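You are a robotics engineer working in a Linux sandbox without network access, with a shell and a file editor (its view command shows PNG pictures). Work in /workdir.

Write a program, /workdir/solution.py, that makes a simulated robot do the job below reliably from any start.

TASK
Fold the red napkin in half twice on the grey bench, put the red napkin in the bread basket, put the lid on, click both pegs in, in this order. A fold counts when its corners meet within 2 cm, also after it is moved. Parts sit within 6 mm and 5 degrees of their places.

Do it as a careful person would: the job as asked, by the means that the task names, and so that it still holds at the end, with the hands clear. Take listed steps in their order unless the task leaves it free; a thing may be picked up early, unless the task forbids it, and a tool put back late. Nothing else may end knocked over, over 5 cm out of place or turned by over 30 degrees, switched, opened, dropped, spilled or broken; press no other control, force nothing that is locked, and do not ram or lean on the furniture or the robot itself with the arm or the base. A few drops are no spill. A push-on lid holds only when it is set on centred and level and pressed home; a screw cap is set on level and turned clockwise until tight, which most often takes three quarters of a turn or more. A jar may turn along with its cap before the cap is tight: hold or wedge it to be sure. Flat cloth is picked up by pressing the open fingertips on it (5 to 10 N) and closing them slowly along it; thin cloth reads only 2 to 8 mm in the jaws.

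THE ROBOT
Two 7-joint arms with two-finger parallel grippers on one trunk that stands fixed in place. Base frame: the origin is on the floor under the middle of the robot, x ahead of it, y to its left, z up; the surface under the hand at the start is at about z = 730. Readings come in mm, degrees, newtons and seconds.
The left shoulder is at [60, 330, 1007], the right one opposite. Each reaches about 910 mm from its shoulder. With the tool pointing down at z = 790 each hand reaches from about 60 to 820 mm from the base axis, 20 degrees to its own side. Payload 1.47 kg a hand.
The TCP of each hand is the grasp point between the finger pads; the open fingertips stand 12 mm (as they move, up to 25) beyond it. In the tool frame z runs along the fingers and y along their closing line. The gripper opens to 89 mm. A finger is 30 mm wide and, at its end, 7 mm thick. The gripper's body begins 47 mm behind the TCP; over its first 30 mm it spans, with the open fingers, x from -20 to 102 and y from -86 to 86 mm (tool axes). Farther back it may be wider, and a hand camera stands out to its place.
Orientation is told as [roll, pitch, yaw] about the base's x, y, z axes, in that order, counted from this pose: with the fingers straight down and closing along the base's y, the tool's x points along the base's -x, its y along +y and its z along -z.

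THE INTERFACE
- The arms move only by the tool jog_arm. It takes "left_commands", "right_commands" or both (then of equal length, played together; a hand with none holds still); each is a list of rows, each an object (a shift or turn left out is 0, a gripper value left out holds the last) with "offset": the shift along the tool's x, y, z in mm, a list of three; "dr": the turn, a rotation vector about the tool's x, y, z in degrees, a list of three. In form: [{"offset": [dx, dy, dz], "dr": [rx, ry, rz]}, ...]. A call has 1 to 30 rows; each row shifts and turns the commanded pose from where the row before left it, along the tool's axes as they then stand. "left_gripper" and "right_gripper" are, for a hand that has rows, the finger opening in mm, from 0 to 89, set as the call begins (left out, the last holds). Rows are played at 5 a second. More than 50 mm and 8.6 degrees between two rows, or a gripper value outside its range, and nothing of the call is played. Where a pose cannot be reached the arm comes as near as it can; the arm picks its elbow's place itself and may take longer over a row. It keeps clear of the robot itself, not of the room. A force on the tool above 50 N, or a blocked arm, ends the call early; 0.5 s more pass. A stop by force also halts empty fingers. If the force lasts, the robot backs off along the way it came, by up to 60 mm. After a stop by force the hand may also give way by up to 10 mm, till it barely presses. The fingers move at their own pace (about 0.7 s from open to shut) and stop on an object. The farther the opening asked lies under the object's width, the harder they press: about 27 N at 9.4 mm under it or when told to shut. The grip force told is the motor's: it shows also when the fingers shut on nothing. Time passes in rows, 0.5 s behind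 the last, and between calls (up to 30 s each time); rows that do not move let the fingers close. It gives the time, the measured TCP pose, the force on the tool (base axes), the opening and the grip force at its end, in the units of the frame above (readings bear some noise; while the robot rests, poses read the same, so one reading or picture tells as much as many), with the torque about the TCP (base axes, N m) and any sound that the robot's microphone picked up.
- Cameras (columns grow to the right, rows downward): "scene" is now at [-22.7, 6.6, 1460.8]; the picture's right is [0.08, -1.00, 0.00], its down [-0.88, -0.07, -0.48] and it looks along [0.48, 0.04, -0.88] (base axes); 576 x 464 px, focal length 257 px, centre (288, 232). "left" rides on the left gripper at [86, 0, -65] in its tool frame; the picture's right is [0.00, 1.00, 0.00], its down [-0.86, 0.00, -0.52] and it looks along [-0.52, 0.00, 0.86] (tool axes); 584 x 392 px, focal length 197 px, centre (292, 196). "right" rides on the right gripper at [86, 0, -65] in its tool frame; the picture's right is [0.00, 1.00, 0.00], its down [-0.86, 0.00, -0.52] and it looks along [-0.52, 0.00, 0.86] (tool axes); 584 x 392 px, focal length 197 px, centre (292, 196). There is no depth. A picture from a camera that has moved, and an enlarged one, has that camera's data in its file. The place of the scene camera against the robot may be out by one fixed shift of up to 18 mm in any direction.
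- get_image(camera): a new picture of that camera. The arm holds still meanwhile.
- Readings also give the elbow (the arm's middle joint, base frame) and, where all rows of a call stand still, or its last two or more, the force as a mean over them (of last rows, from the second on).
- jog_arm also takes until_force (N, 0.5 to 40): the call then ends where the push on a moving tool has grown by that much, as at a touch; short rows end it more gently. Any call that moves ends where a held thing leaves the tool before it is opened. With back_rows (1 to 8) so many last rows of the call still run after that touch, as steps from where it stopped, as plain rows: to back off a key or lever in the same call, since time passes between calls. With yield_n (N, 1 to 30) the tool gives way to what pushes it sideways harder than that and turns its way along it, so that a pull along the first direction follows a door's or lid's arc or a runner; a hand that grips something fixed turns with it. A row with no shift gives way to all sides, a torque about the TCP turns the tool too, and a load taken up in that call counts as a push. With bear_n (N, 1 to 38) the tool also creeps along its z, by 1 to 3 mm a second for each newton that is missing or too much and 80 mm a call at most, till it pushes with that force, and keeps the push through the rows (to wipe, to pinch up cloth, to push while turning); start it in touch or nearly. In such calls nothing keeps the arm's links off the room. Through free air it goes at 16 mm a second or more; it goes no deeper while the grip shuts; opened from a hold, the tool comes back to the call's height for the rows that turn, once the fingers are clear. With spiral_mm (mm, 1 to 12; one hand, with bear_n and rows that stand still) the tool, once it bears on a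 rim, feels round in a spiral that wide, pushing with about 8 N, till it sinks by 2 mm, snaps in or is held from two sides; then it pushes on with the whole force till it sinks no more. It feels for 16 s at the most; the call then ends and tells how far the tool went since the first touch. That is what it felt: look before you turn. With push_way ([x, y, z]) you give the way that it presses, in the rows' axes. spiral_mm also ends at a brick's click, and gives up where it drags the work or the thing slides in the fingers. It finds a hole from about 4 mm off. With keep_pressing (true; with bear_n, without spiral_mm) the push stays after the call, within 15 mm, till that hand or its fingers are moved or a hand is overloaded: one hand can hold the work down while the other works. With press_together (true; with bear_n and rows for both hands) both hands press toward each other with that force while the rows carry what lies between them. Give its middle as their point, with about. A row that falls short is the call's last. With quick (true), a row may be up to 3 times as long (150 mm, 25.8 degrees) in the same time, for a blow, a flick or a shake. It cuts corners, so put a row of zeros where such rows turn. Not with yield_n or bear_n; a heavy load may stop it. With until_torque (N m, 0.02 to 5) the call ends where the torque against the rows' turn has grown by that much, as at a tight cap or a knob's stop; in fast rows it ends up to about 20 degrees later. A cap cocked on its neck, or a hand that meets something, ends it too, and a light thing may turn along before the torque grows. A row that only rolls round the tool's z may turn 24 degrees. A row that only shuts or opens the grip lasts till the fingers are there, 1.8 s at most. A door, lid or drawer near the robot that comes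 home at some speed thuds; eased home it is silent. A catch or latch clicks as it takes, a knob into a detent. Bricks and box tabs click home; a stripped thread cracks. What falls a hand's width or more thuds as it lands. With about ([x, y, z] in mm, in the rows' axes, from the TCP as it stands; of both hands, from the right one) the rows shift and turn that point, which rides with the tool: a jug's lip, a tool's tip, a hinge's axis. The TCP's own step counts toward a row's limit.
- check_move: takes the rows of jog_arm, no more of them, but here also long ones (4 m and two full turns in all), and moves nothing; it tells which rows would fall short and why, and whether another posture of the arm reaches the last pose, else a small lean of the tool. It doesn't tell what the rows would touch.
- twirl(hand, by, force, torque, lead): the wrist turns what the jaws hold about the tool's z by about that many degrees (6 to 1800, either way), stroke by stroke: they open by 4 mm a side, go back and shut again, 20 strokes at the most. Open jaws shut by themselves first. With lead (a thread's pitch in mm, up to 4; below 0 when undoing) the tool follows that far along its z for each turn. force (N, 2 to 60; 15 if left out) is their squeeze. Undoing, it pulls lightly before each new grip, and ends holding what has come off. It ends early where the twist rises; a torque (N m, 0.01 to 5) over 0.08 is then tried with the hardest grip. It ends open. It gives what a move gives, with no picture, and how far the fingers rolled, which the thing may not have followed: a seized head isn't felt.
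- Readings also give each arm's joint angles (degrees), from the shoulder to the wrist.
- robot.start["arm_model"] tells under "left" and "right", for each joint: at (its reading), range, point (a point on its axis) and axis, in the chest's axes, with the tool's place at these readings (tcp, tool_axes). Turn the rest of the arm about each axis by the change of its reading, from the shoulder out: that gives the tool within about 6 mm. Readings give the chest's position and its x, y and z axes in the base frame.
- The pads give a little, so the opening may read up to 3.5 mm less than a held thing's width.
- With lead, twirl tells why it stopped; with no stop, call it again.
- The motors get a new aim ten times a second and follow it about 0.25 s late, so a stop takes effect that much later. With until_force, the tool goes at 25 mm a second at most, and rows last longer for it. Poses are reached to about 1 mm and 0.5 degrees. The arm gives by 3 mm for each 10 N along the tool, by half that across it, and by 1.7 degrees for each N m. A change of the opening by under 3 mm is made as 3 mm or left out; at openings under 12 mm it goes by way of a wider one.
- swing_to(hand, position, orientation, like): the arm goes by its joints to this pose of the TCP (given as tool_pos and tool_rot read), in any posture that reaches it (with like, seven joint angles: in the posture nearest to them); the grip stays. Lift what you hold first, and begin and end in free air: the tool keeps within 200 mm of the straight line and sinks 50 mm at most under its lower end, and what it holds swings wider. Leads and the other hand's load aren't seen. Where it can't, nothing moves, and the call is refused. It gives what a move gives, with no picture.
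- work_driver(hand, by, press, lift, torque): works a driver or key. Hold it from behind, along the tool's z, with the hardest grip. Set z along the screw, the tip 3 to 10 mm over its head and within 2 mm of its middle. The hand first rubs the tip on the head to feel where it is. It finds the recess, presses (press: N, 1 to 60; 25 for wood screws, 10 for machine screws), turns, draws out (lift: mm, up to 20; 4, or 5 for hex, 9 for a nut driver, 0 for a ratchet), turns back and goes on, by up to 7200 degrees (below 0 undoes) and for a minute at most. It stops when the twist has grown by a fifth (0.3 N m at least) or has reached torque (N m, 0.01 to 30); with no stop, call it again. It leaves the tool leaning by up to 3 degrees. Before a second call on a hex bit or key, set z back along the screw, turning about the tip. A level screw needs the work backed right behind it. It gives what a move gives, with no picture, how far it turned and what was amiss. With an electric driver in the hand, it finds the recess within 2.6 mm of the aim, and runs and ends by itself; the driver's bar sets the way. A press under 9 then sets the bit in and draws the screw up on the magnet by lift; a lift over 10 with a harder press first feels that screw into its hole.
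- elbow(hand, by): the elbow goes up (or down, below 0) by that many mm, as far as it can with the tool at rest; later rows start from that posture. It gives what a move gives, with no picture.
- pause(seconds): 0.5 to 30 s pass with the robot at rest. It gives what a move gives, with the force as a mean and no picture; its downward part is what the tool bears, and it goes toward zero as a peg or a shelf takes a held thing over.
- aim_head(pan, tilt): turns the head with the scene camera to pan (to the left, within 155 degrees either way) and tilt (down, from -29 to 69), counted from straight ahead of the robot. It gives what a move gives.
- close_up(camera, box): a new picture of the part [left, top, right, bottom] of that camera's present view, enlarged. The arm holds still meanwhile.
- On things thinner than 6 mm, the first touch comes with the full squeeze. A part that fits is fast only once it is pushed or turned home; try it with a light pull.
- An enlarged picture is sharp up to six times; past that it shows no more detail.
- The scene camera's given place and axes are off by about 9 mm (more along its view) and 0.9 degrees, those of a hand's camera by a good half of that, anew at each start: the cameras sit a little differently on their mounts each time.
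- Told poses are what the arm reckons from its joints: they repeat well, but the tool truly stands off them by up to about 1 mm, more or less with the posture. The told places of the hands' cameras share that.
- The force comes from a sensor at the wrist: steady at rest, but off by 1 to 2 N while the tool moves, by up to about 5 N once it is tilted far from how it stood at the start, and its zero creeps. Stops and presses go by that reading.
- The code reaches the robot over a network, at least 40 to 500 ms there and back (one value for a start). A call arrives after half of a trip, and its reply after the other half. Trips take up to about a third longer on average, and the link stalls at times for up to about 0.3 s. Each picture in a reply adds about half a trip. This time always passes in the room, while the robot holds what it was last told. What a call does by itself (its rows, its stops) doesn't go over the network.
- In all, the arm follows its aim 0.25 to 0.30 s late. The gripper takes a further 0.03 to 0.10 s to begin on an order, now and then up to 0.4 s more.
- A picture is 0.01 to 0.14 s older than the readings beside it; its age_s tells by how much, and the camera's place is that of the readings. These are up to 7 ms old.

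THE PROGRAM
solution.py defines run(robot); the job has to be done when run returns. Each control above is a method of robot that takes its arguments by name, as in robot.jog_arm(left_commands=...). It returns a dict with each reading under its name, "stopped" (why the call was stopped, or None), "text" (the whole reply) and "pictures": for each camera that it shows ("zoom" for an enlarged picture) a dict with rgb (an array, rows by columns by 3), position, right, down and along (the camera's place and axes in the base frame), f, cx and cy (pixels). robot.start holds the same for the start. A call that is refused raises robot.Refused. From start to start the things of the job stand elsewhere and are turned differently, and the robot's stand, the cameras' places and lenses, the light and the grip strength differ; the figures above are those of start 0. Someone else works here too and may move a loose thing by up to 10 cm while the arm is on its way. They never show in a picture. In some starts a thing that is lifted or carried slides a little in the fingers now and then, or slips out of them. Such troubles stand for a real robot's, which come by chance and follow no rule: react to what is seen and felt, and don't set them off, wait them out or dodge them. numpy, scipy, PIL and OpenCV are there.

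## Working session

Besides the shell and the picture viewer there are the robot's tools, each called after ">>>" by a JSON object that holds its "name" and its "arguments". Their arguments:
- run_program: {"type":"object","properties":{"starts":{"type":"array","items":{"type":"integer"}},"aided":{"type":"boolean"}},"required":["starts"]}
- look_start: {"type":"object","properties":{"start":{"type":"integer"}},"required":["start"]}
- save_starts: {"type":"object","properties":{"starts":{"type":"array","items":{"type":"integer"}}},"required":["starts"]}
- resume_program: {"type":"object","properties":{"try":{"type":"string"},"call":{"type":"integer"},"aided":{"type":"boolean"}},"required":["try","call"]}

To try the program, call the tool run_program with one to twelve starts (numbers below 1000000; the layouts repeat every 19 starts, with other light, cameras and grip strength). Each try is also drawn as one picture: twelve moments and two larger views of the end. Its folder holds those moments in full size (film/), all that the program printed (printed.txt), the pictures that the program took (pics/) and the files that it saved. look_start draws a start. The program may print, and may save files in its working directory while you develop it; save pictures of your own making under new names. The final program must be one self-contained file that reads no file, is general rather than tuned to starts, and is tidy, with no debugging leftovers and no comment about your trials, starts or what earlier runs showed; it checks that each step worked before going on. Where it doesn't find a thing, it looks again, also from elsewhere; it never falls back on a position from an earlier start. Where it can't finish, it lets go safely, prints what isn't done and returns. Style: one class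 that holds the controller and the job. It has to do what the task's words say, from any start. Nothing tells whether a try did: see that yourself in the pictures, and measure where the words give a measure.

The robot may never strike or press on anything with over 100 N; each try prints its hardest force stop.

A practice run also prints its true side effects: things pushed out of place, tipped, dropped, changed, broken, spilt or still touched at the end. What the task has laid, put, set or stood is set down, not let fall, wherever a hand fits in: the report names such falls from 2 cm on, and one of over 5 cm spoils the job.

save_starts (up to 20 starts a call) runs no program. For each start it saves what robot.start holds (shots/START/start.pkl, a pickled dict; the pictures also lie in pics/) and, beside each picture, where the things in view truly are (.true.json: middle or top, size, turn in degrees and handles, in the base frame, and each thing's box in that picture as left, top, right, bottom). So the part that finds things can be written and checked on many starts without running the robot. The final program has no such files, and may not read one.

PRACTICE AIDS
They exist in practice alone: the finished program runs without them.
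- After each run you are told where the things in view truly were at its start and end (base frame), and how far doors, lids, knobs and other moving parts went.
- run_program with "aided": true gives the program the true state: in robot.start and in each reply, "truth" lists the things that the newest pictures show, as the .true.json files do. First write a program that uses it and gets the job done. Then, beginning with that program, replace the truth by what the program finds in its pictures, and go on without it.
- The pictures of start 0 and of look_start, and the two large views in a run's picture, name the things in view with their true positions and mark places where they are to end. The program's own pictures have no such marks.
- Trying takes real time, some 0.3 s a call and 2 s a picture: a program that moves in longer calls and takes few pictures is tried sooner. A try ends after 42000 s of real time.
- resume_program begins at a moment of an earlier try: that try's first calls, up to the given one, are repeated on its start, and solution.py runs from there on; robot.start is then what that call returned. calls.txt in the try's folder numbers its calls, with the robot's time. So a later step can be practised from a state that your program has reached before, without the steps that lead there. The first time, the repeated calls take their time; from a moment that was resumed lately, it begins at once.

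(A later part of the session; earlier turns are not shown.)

View /workdir/view/m.png

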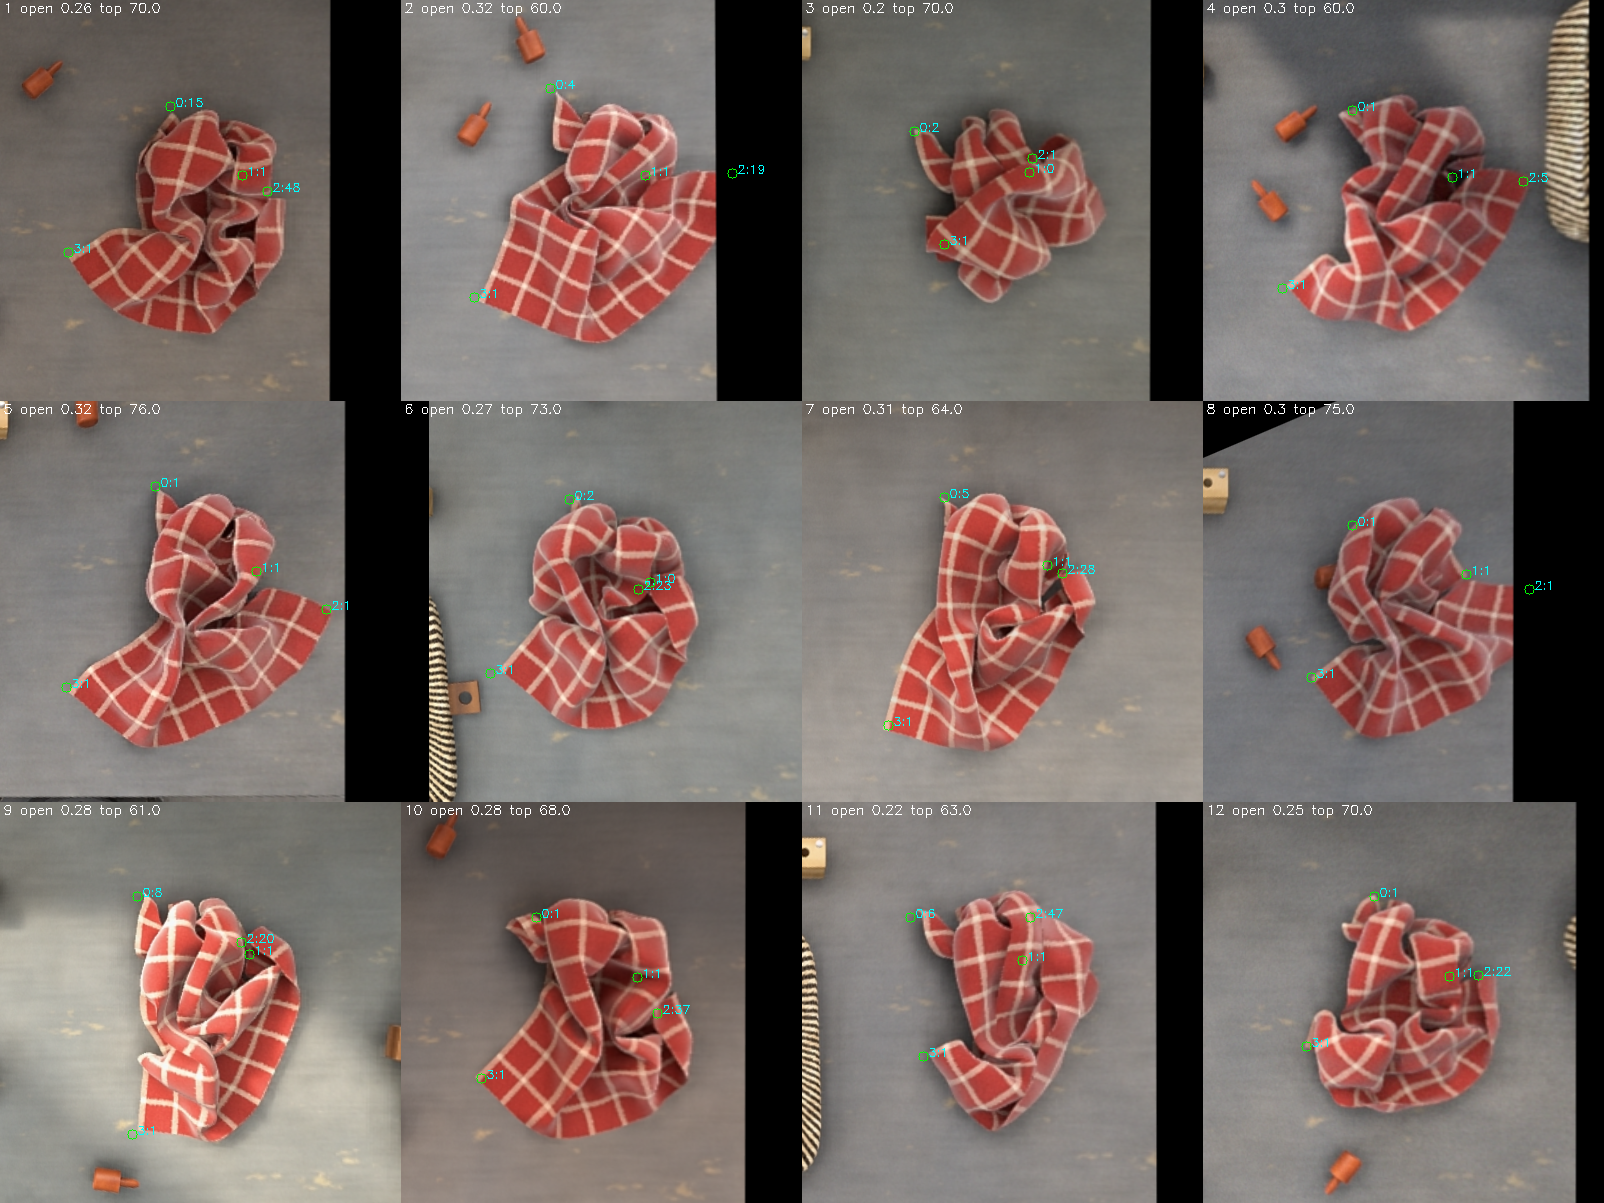

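```bash
cd /workdir; python3 lay.py 2>&1 | cut -c1-170
```

```text
 0 bench [475.  40.] nap [-49.  -2.] ket [ -25 -385] -55 lid [-92 371] -104 peg [-81 147] 7 peg [-240  131] -21
 1 bench [525.  40.] nap [-38. -55.] ket [ -61 -465] -170 lid [-86 441] -178 peg [ 92 102] 132 peg [-152  161] 159
 2 bench [525.  40.] nap [  1. -74.] ket [  77 -386] -153 lid [-67 302] 16 peg [82 53] 148 peg [167   3] -157
 3 bench [475. -10.] nap [-71.  11.] ket [ -17 -434] 134 lid [-98 347] -94 peg [230 172] 73 peg [216 302] 101
 4 bench [575.  40.] nap [-49.  -2.] ket [  22 -268] -92 lid [-105  360] -95 peg [-51 137] -141 peg [ 27 105] 126
 5 bench [625. -10.] nap [-104.    8.] ket [  28 -394] -131 lid [-122  390] -88 peg [126 249] -43 peg [ 99 121] -176
 6 bench [475. 140.] nap [-17.  19.] ket [ -29 -418] 143 lid [-136  309] 6 peg [107 335] 138 peg [207  36] -163
 7 bench [525. 140.] nap [-92. -25.] ket [  44 -442] -31 lid [-108  345] 6 peg [ 81 317] 66 peg [265 285] -79
 8 bench [725. -60.] nap [-31.  23.] ket [ -74 -369] -115 lid [-42 429] 31 peg [-2 85] -171 peg [-78 159] 36
 9 bench [475. 140.] nap [-29. -12.] ket [ -96 -349] -9 lid [-78 459] -107 peg [-110  211] 22 peg [-215   77] 82
10 bench [525.  40.] nap [-25. -41.] ket [  59 -412] -115 lid [-103  361] -99 peg [-152  169] 10 peg [140 107] 152
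11 bench [525.  40.] nap [ 44. -31.] ket [ 106 -401] 3 lid [-14 284] -88 peg [207 288] 2 peg [295 184] 75
12 bench [525.  40.] nap [-38. -15.] ket [  24 -333] -135 lid [ 25 440] -76 peg [-211   45] -36 peg [-232  211] 140
13 bench [475.  40.] nap [-49.  -2.] ket [ -68 -303] -86 lid [-80 465] 59 peg [-80 115] -43 peg [107  59] -16
14 bench [475. -60.] nap [-49.  -2.] ket [-111 -354] 17 lid [-126  312] -103 peg [ 68 -82] 35 peg [139 383] 94
15 bench [575. -10.] nap [ 19. -40.] ket [  48 -359] 26 lid [-83 352] 106 peg [91 91] -154 peg [197 129] 12
16 bench [575. -10.] nap [-49.  -2.] ket [ -75 -332] 170 lid [-103  376] -93 peg [200 211] -22 peg [128 -67] -146
17 bench [475.  40.] nap [-99. -46.] ket [-113 -448] -171 lid [-109  407] 164 peg [117 102] 101 peg [-202  166] 124
18 bench [575. -10.] nap [-39. -25.] ket [ -69 -433] -178 lid [-128  381] -179 peg [ 15 172] 31 peg [205  17] -125
```

View /workdir/view/lay.png

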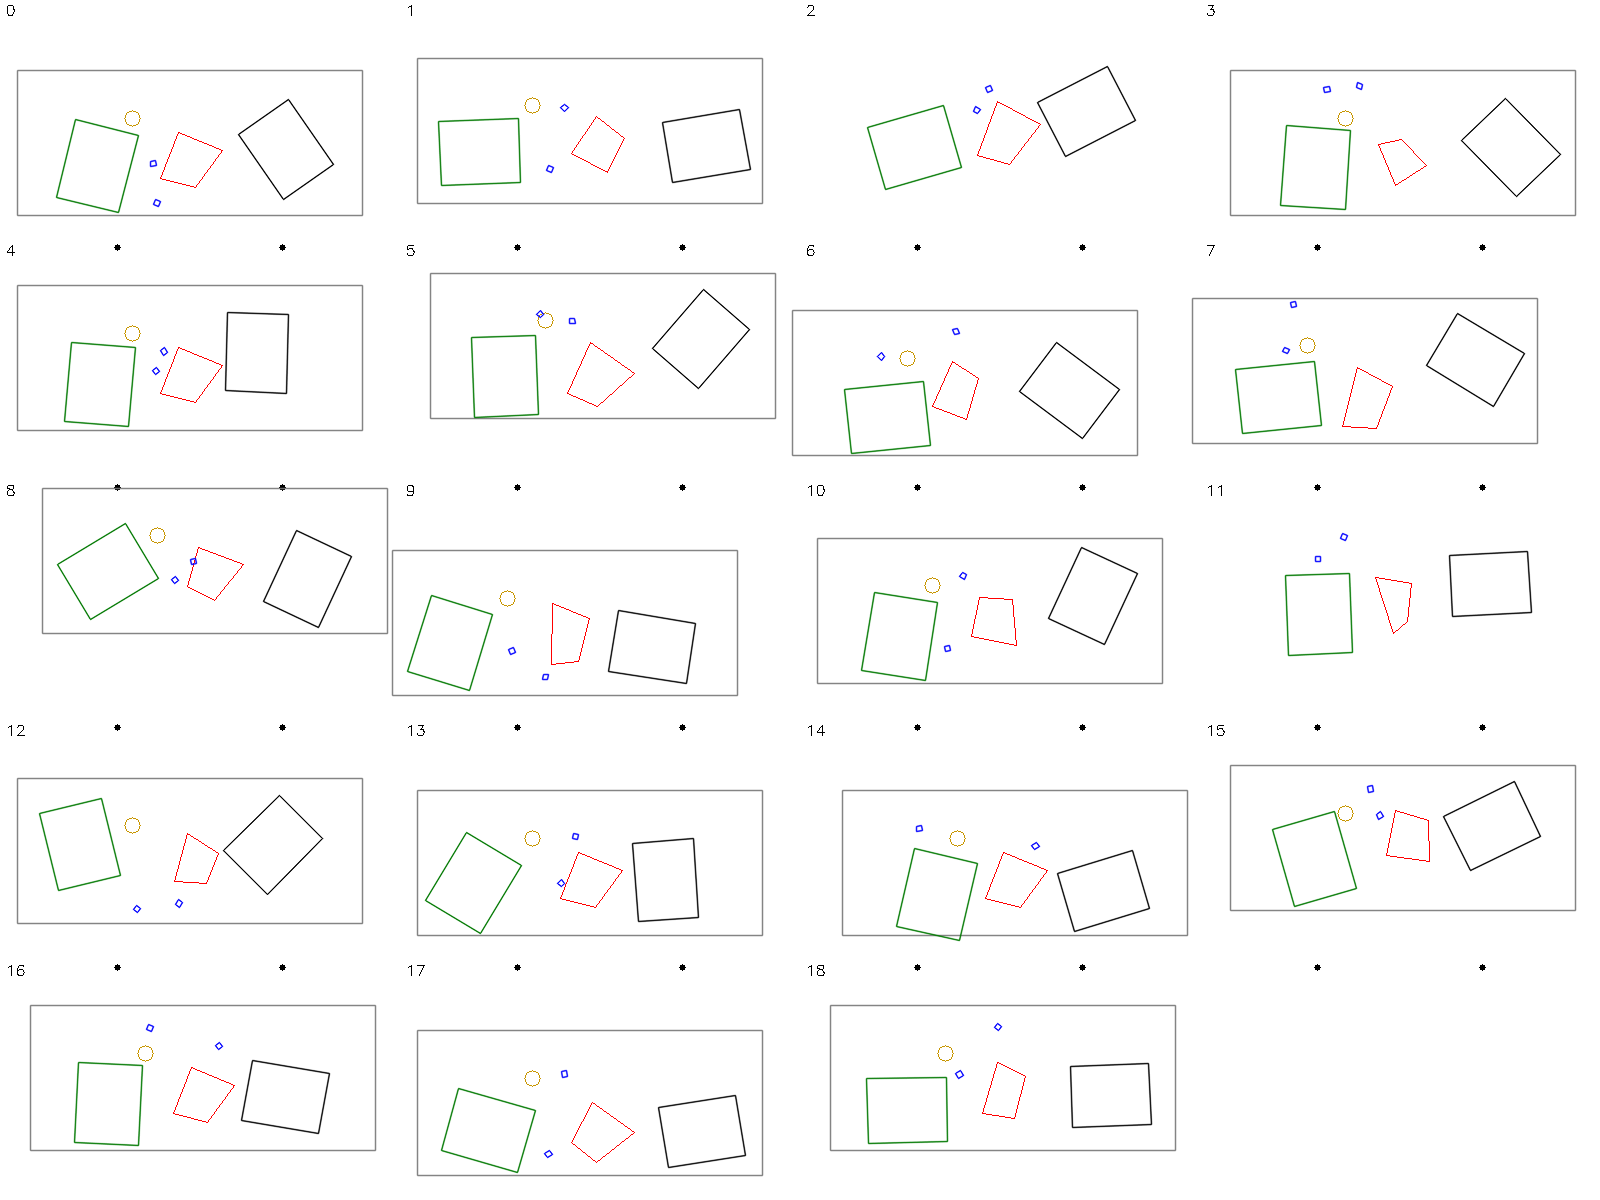

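```bash
cd /workdir; ls; wc -l src/*.py dev/*.py; cat build.sh; cat src/a_geometry.py
```

```text
build.sh
dev
lay.py
lg.sh
mont.py
pics
runs
shots
sl.sh
solution.py
src
start0
view
   209 src/a_geometry.py
    60 src/a_hand.py
   130 src/b_things.py
   285 src/d_control.py
   236 src/e_rigid.py
   137 dev/base.py
    62 dev/cal.py
     9 dev/cal2.py
    15 dev/dat.py
    43 dev/debug.py
    18 dev/e1.py
     9 dev/e10.py
    24 dev/e11.py
     7 dev/e12.py
    10 dev/e13.py
    15 dev/e14.py
    18 dev/e15.py
    17 dev/e16.py
    14 dev/e17.py
    16 dev/e18.py
    18 dev/e19.py
    29 dev/e2.py
    18 dev/e20.py
    42 dev/e3.py
    22 dev/e4.py
    26 dev/e5.py
    14 dev/e6.py
    57 dev/e7.py
    15 dev/e8.py
    16 dev/e9.py
     5 dev/lib.py
     4 dev/off.py
    57 dev/r1.py
    42 dev/r2.py
    31 dev/r3.py
    10 dev/r4.py
     9 dev/r5.py
    10 dev/rect.py
    31 dev/s1.py
    16 dev/sill.py
    11 dev/t1.py
    35 dev/t2.py
    21 dev/t3.py
    25 dev/t4.py
    11 dev/t5.py
    14 dev/t6.py
     4 dev/t7.py
    13 dev/t8.py
  1940 total
#!/bin/sh
cd /workdir; cat src/*.py dev/debug.py "$@" > solution.py; python3 -c "import ast;ast.parse(open('solution.py').read())"
"""Fold the napkin twice, lay it in the bread basket, put the lid on and click both pegs in."""
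from types import SimpleNamespace

import cv2
import numpy as np
from scipy import ndimage, spatial
from scipy.optimize import least_squares
from scipy.spatial.transform import Rotation

# The robot (mm). Hand poses are those of the tip of the closed fingers.
HANDS = ('left', 'right')
SIDE = {'left': 1, 'right': -1}
SHOULDER = {'left': np.array([60., 330, 1007]), 'right': np.array([60., -330, 1007])}
TIP = 25.
ARM_REACH, WRIST_BACK, WRIST_ASIDE = 634., 272., 76.
TOOL_DOWN = np.diag([-1., 1, -1])
CAMERA_PLACE = np.array([86.4, 0, -89.7])
CAMERA_AXES = np.array([[0, -.8562, -.5166], [1, 0, 0], [0, -.5166, .8562]])
CAMERA_TILT = 31.1
PAD_HALF, PAD_SHORT = 15., 13.
BEND = .45
FREE_ROWS = 0.15
UP = np.array([0., 0, 1])

# The bench and the things on it (mm).
BENCH_Z, BENCH_DEPTH, BENCH_HALF = 730., 600., 640.
SILL_OUT, SILL_LOW = 32., 905.
HOLE_OUT, BASKET_HOLE, LID_HOLE = 145., 4.5, 6.7
BLOCK_TOP, TAB_TOP, KNOB_TOP, RACK_TOP = 34., 5., 54., 25.
PEG_RADIUS, PEG_LENGTH, PEG_TOP = 10.5, 46., 66.5
KNOB_GRIP, PIN_GRIP, HEAD_GRIP = 34., 19., 14.


# ---------------------------------------------------------------- geometry

def vec(*parts):
    return np.array(parts, float)


def norm(v):
    return float(np.linalg.norm(v))


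def unit(v):
    return np.asarray(v, float) / max(norm(v), 1e-9)


def at(p, height=0.):
    """The point that lies so high over the bench at p."""
    return vec(p[0], p[1], BENCH_Z + height)


def heading(degrees):
    return vec(np.cos(np.radians(degrees)), np.sin(np.radians(degrees)), 0)


def bearing(v):
    return float(np.degrees(np.arctan2(v[1], v[0])))


def across(v):
    return vec(-v[1], v[0], 0)


def wrap(degrees, period=360.):
    return (degrees + period / 2) % period - period / 2


def spin(degrees):
    """The matrix of a rotation vector given in degrees."""
    return Rotation.from_rotvec(np.radians(degrees)).as_matrix()


def tool_axes(yaw, lean=(0, 0, 0)):
    """Tool axes for a yaw and a lean; the lean is the way, in degrees, that the fingers point."""
    return spin(-across(lean)) @ spin(UP * yaw) @ TOOL_DOWN


def yaw_and_lean(axes):
    z = axes[:, 2]
    lean = unit(vec(z[0], z[1], 0)) * np.degrees(np.arccos(np.clip(-z[2], -1, 1)))
    return bearing(-(spin(across(lean)) @ axes)[:, 0]), lean


def tip_rise(opening):
    """How far the fingertips draw back as the jaws open."""
    return 55 * (1 - np.sqrt(1 - (max(opening / 2 - 8.5, 0) / 55) ** 2))


# ---------------------------------------------------------------- pictures

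def make_view(picture, mount=None):
    """A picture with its camera, corrected by the mount error (shift and turn, camera axes)."""
    axes = np.column_stack([picture[k] for k in ('right', 'down', 'along')]).astype(float)
    place = np.array(picture['position'], float)
    if mount is not None:
        place, axes = place + axes @ mount[:3], axes @ spin(mount[3:])
    return SimpleNamespace(rgb=np.asarray(picture['rgb']), place=place, axes=axes, f=picture['f'],
                           centre=vec(picture['cx'], picture['cy']))


def project(view, points):
    d = (np.asarray(points, float) - view.place) @ view.axes
    return view.centre + view.f * d[..., :2] / np.maximum(d[..., 2:], 1e-6)


def lift_to(view, point, height):
    """Where the sight line through a point meets the level so high over the bench."""
    ray = np.asarray(point, float) - view.place
    return view.place + ray * (BENCH_Z + height - view.place[2]) / ray[..., 2:]


def make_grid(centre, half, step):
    """A map of the bench: rows run along x, columns along y."""
    half = np.broadcast_to(half, 2)
    x, y = (centre[k] + np.arange(-half[k], half[k] + step / 2, step) for k in (0, 1))
    return SimpleNamespace(origin=vec(x[0], y[0]), step=step, shape=(len(x), len(y)),
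                           xy=np.stack(np.meshgrid(x, y, indexing='ij'), -1))


def cells(grid, points):
    """Row and column of points on a map."""
    return (np.asarray(points, float)[..., :2] - grid.origin) / grid.step


def sample(grid, image, points, order=1):
    return ndimage.map_coordinates(image, np.moveaxis(cells(grid, points), -1, 0), order=order, mode='nearest')


def top_view(view, grid, height=0.):
    """The picture laid on a level, and the part of that map that it shows clear of the fingers."""
    z = np.broadcast_to(BENCH_Z + np.asarray(height, float), grid.shape)
    uv = project(view, np.dstack([grid.xy, z]))
    rows, columns = view.rgb.shape[:2]
    seen = ((uv[..., 0] > 1) & (uv[..., 0] < columns - 1) & (uv[..., 1] > 1)
            & (uv[..., 1] < min(rows - 1, view.centre[1] + FREE_ROWS * view.f)))
    uv = np.clip(uv - .5, -9, 9999).astype(np.float32)
    return cv2.remap(view.rgb, uv[..., 0], uv[..., 1], cv2.INTER_LINEAR).astype(np.float32), seen


def disc(radius):
    size = 2 * max(int(round(radius)), 1) + 1
    return cv2.getStructuringElement(cv2.MORPH_ELLIPSE, (size, size))


def morph(mask, operation, radius):
    return cv2.morphologyEx(mask.astype(np.uint8), operation, disc(radius)) > 0


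def blobs(mask):
    """The connected parts of a mask, largest first."""
    labels, count = ndimage.label(mask)
    sizes = np.bincount(labels.ravel())[1:]
    return [labels == k + 1 for k in np.argsort(-sizes)[:min(count, 25)]]


def pad_edges(opening):
    """The far edge and the end of each finger pad, with a point on the pad (camera axes)."""
    edges = []
    for y in (-opening / 2, opening / 2):
        middle = (0, y, -PAD_SHORT - 20)
        edges.append([(-PAD_HALF, y, -PAD_SHORT - 5), (-PAD_HALF, y, -PAD_SHORT - 36), middle])
        edges.append([(4 - PAD_HALF, y, -PAD_SHORT), (PAD_HALF - 4, y, -PAD_SHORT), middle])
    return (np.array(edges) - CAMERA_PLACE) @ CAMERA_AXES


def trace_edge(grey, start, end, inside):
    """Points of the straight outline of a dark pad that runs near the line from start to end."""
    normal = across(unit(end - start))[:2]
    normal *= -np.sign(normal @ (inside - start))
    along, offsets = np.linspace(0, 1, 41), np.arange(-60, 60.1, .5)
    points = start + along[:, None, None] * (end - start) + offsets[None, :, None] * normal
    profile = ndimage.map_coordinates(grey, [points[..., 1] - .5, points[..., 0] - .5], order=1, mode='nearest')
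    slope = np.gradient(profile, axis=1)
    plain = np.roll(ndimage.maximum_filter1d(abs(slope), 24, axis=1), 22, axis=1) < 1.5
    votes = np.clip(slope / (profile + 12), 0, .03) * plain
    best, track = -1, None
    for slant in range(-20, 21):
        shifts = np.round((along - .5) * slant).astype(int)
        score = ndimage.gaussian_filter(np.mean([np.roll(v, -s) for v, s in zip(votes, shifts)], 0), 1.)[16:-16]
        if score.max() > best:
            best, track = score.max(), 16 + score.argmax() + shifts
    found = []
    for row, guess in enumerate(track):
        k = guess - 4 + slope[row, guess - 4:guess + 5].argmax()
        before, peak, after = slope[row, k - 1:k + 2]
        if peak > max(.5, before, after):
            found.append(points[row, k] + normal * .25 * (before - after) / (before - 2 * peak + after))
    return np.reshape(found, (-1, 2))


def fit_mount(view, opening):
    """The error of a hand camera's mount from the open fingers in its picture, and the fit's miss in pixels."""
    def pixels(points, mount):
        d = (points - mount[:3]) @ spin(mount[3:])
        return view.centre + view.f * d[..., :2] / d[..., 2:]

    def misses(mount):
        lines = pixels(edges, mount)
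        parts = [(found - a) @ across(unit(b - a))[:2] for (a, b, _), found in zip(lines, traced)]
        return np.concatenate(parts + [mount[:3] * .07, mount[3:] * .7])

    edges = pad_edges(opening)
    grey = ndimage.gaussian_filter(view.rgb.mean(2), 1.)
    traced = [trace_edge(grey, *line) for line in pixels(edges, np.zeros(6))]
    if min(len(found) for found in traced) < 20:
        return np.zeros(6), np.inf
    fit = least_squares(misses, np.zeros(6), loss='soft_l1', f_scale=.3)
    return fit.x, float(np.percentile(abs(fit.fun[:-6]), 70))
```

```bash
cd /workdir; cat src/a_hand.py src/b_things.py
```

```text
# ---------------------------------------------------------------- the hand's shape and reach

def make_pose(tip, yaw, lean=(0, 0, 0)):
    return SimpleNamespace(tip=vec(*tip), yaw=float(yaw), lean=vec(*lean), axes=tool_axes(yaw, lean))


def shifted(pose, shift):
    return make_pose(pose.tip + shift, pose.yaw, pose.lean)


def between(a, b, share):
    return make_pose(a.tip + share * (b.tip - a.tip), a.yaw + share * (b.yaw - a.yaw), a.lean + share * (b.lean - a.lean))


def outward(hand, point):
    return unit(at(point) - at(SHOULDER[hand]))


def wrist_yaw(hand, point, yaw):
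    """The same yaw, counted the way that the wrist can roll to it, and its distance from mid range."""
    middle = bearing(outward(hand, point)) + 180
    return middle + wrap(yaw - middle), abs(wrap(yaw - middle))


def overreach(hand, pose):
    """How far beyond the arm's reach a pose lies (below 0: within)."""
    z, arm = pose.axes[:, 2], pose.tip - SHOULDER[hand]
    return norm(arm - WRIST_BACK * z - WRIST_ASIDE * unit(arm - z * (arm @ z))) - ARM_REACH


def fingertips(pose, opening):
    """The corners of both fingertips."""
    corners = [(x, side * y, -tip_rise(opening)) for x in (-PAD_HALF, PAD_HALF) for side in (-1, 1)
               for y in (opening / 2, opening / 2 + 7)]
    return pose.tip + np.array(corners) @ pose.axes.T


def hull(pose, opening):
    """Points on the outside of a hand; the first eight are the fingertips."""
    links = [(x, side * (52 + .39 * opening) * share, z) for x in (-12, 12) for side in (-1, 1)
             for z, share in ((-45, .66), (-70, 1))]
    palm = [(x, y, z) for x in (-24, 34) for y in (-50, 50) for z in range(-72, -180, -25)]
    camera = [(x, y, z) for x, z in ((85, -88), (111, -110), (98, -126)) for y in (-16, 16)]
    box = [(-56, y, z) for y in (-19, 19) for z in (-105, -126, -147)]
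    wrist = [(*((56 if z == -190 else 40) * heading(a)[:2]), z) for a in range(0, 360, 45) for z in range(-190, -330, -22)]
    return np.vstack([fingertips(pose, opening), pose.tip + np.array(links + palm + camera + box + wrist) @ pose.axes.T])


def box_distance(points, centre, yaw, half, rounding=0.):
    """The distance of points from a box that lies on the bench (below 0: inside)."""
    d = (np.asarray(points, float)[..., :2] - centre[:2]) @ np.column_stack([heading(yaw), heading(yaw + 90)])[:2]
    q = abs(d) - vec(*half) + rounding
    return np.linalg.norm(np.maximum(q, 0), axis=-1) + np.minimum(q.max(-1), 0) - rounding


def weave_distance(points, thing):
    return np.minimum(box_distance(points, thing.centre, thing.yaw, (thing.half, thing.half), 35),
                      box_distance(points, thing.centre, thing.yaw, (HOLE_OUT + 14, 17)))


# ---------------------------------------------------------------- finding the rigid things

def colours(image, seen):
    """Masks of the job's materials on a map, judged against the grey of the bench."""
    smooth = cv2.GaussianBlur(image, (0, 0), .8)
    pixels = smooth[seen] if seen.any() else smooth.reshape(-1, 3)
    grey = pixels[(np.ptp(pixels, axis=1) < .25 * pixels.max(1)) & (pixels.max(1) > 35)]
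    tint = np.median(grey / grey.mean(1, keepdims=True), 0) if len(grey) > 200 else np.ones(3)
    r, g, b = np.moveaxis(smooth / tint, -1, 0)
    strength, hue = (r - b) / (r + g + b + 15), (g - b) / np.maximum(r - b, 1)
    return SimpleNamespace(
        strength=strength, hue=hue, light=(r + g + b) / 3, red=r,
        napkin=seen & (strength > .09) & (hue < .16),
        peg=seen & (strength > .2) & (hue > .17) & (hue < .33),
        wood=seen & (strength > .09) & (hue > .29) & (hue < .49),
        straw=seen & (strength > .055) & (hue >= .49))


def find_wall(views):
    """The x at which the bench ends at the brighter wall."""
    grid = make_grid((880, 0), (240, 560), 2.)
    rises = []
    for view in views:
        image, seen = top_view(view, grid)
        light = np.log(image.mean(2) + 10)
        light[~seen] = np.nan
        rise = light[3:] - light[:-3]
        rises.append(np.where(np.isfinite(rise).sum(1) > 60, np.nanmedian(np.c_[rise, np.zeros(len(rise))], 1), 0))
    rise = np.mean(rises, 0)
    if rise.max() < .08:
        return None
    first = int(np.argmax(rise > min(.6 * rise.max(), .15)))
    return float(grid.origin[0] + grid.step * (first + rise[first:first + 4].argmax() + 1.5))


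def find_weave(view, grid):
    """Middle and turn (by quarters) of the big woven squares that a picture shows."""
    image, seen = top_view(view, grid, 35.)
    straw = ndimage.gaussian_filter(colours(image, seen).straw.astype(float), 5 / grid.step) > .3
    found = []
    for blob in blobs(morph(ndimage.binary_fill_holes(straw), cv2.MORPH_OPEN, 30 / grid.step)):
        if blob.sum() * grid.step ** 2 > 170 ** 2:
            middle, sides, turn = cv2.minAreaRect(grid.xy[blob].astype(np.float32))
            found.append(SimpleNamespace(centre=at(middle), yaw=turn, whole=min(sides) > 225))
    return found


def find_holes(view, near, height, radius, reach):
    """Round holes in wood within reach of a point, at a known height, as (score, point), best first."""
    grid = make_grid(near, reach, .7)
    image, seen = top_view(view, grid, height)
    look = colours(image, seen)
    wood = morph(look.wood, cv2.MORPH_OPEN, 2).astype(np.float32)
    span = np.arange(-int((radius + 6) / grid.step), int((radius + 6) / grid.step) + 1) * grid.step
    distance = np.hypot(*np.meshgrid(span, span))

    def ring(values, inner, outer):
        weight = np.clip(np.minimum(distance - inner, outer - distance) / grid.step + .5, 0, 1)
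        return cv2.filter2D(values.astype(np.float32), -1, (weight / weight.sum()).astype(np.float32))

    red = np.log(look.red + 8)
    step = ring(red, radius, radius + 1.8) - ring(red, radius - 1.8, radius)
    score = ndimage.gaussian_filter(step, .7) * (ring(wood, radius + 1.5, radius + 5) > .55)
    peaks = np.argwhere((score == ndimage.maximum_filter(score, 21)) & (score > .1))
    found = []
    for i, j in peaks:
        patch = np.maximum(score[max(i - 2, 0):i + 3, max(j - 2, 0):j + 3] - .75 * score[i, j], 0)
        middle = vec(max(i - 2, 0), max(j - 2, 0)) + ndimage.center_of_mass(patch)
        found.append((float(score[i, j]), at(grid.origin + middle * grid.step, height)))
    return sorted(found, key=lambda hole: -hole[0])


def find_hole_pair(view, near, height, radius):
    """Middle and turn of the two peg holes of the lid or the basket."""
    holes = find_holes(view, near, height, radius, HOLE_OUT + 60)[:8]
    pairs = [(min(s, t), p, q) for k, (s, p) in enumerate(holes) for t, q in holes[:k]
             if abs(norm(p - q) - 2 * HOLE_OUT) < 4.5 and norm((p + q)[:2] / 2 - near[:2]) < 70]
    if not pairs:
        return None
    _, p, q = max(pairs, key=lambda pair: pair[0])
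    return SimpleNamespace(centre=at((p + q) / 2), yaw=bearing(p - q), holes=[p, q])


def has_knob(view, centre):
    """Whether the woven square at centre is the lid."""
    grid = make_grid(centre, 130, 1.5)
    wood = colours(*top_view(view, grid, KNOB_TOP)).wood & (np.linalg.norm(grid.xy - centre[:2], axis=-1) < 60)
    return morph(wood, cv2.MORPH_OPEN, 7 / grid.step).any()


def find_racks(view, grid):
    """Middle and turn of whatever looks like the pale wooden peg rack."""
    look = colours(*top_view(view, grid, RACK_TOP))
    straw = ndimage.binary_fill_holes(look.straw & (look.strength > .08))
    racks = []
    for blob in blobs(morph(straw, cv2.MORPH_OPEN, 6 / grid.step)):
        middle, (length, width), turn = cv2.minAreaRect(grid.xy[blob].astype(np.float32))
        if 75 < max(length, width) < 125 and 20 < min(length, width) < 55:
            racks.append(SimpleNamespace(centre=at(middle), yaw=turn + 90 * (width > length)))
    return racks


def find_napkin(view, grid):
    """Points of the napkin, wherever it lies."""
    red = morph(colours(*top_view(view, grid, 10.)).napkin, cv2.MORPH_CLOSE, 6 / grid.step)
    parts = blobs(morph(red, cv2.MORPH_OPEN, 5 / grid.step))
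    return grid.xy[parts[0]][::5] if parts else np.zeros((0, 2))


def find_pegs(view, grid):
    """The lying pegs on a map: middle, way from head to pin, and whether all of the peg shows."""
    look = colours(*top_view(view, grid, PEG_RADIUS))
    rim = (look.strength > .13) & (look.hue > .15) & (look.hue < .36)
    pegs = []
    for head in blobs(morph(look.peg, cv2.MORPH_OPEN, 4 / grid.step)):
        if not 130 < head.sum() * grid.step ** 2 < 1300:
            continue
        middle = grid.xy[head].mean(0)
        labels, _ = ndimage.label(head | (rim & (np.linalg.norm(grid.xy - middle, axis=-1) < 40)))
        points = grid.xy[labels == labels[head][0]]
        way = np.linalg.eigh(np.cov(points.T))[1][:, 1]
        along = (points - points.mean(0)) @ way
        way, along = (way, along) if np.mean(along ** 3) > 0 else (-way, -along)
        low, high = np.percentile(along, [.5, 99.8])
        whole = abs(high - low - PEG_LENGTH) < 7
        centre = points.mean(0) + way * (low + high) / 2 if whole else middle
        pegs.append(SimpleNamespace(centre=at(centre, PEG_RADIUS), way=vec(*way, 0), whole=whole))
    return pegs
```

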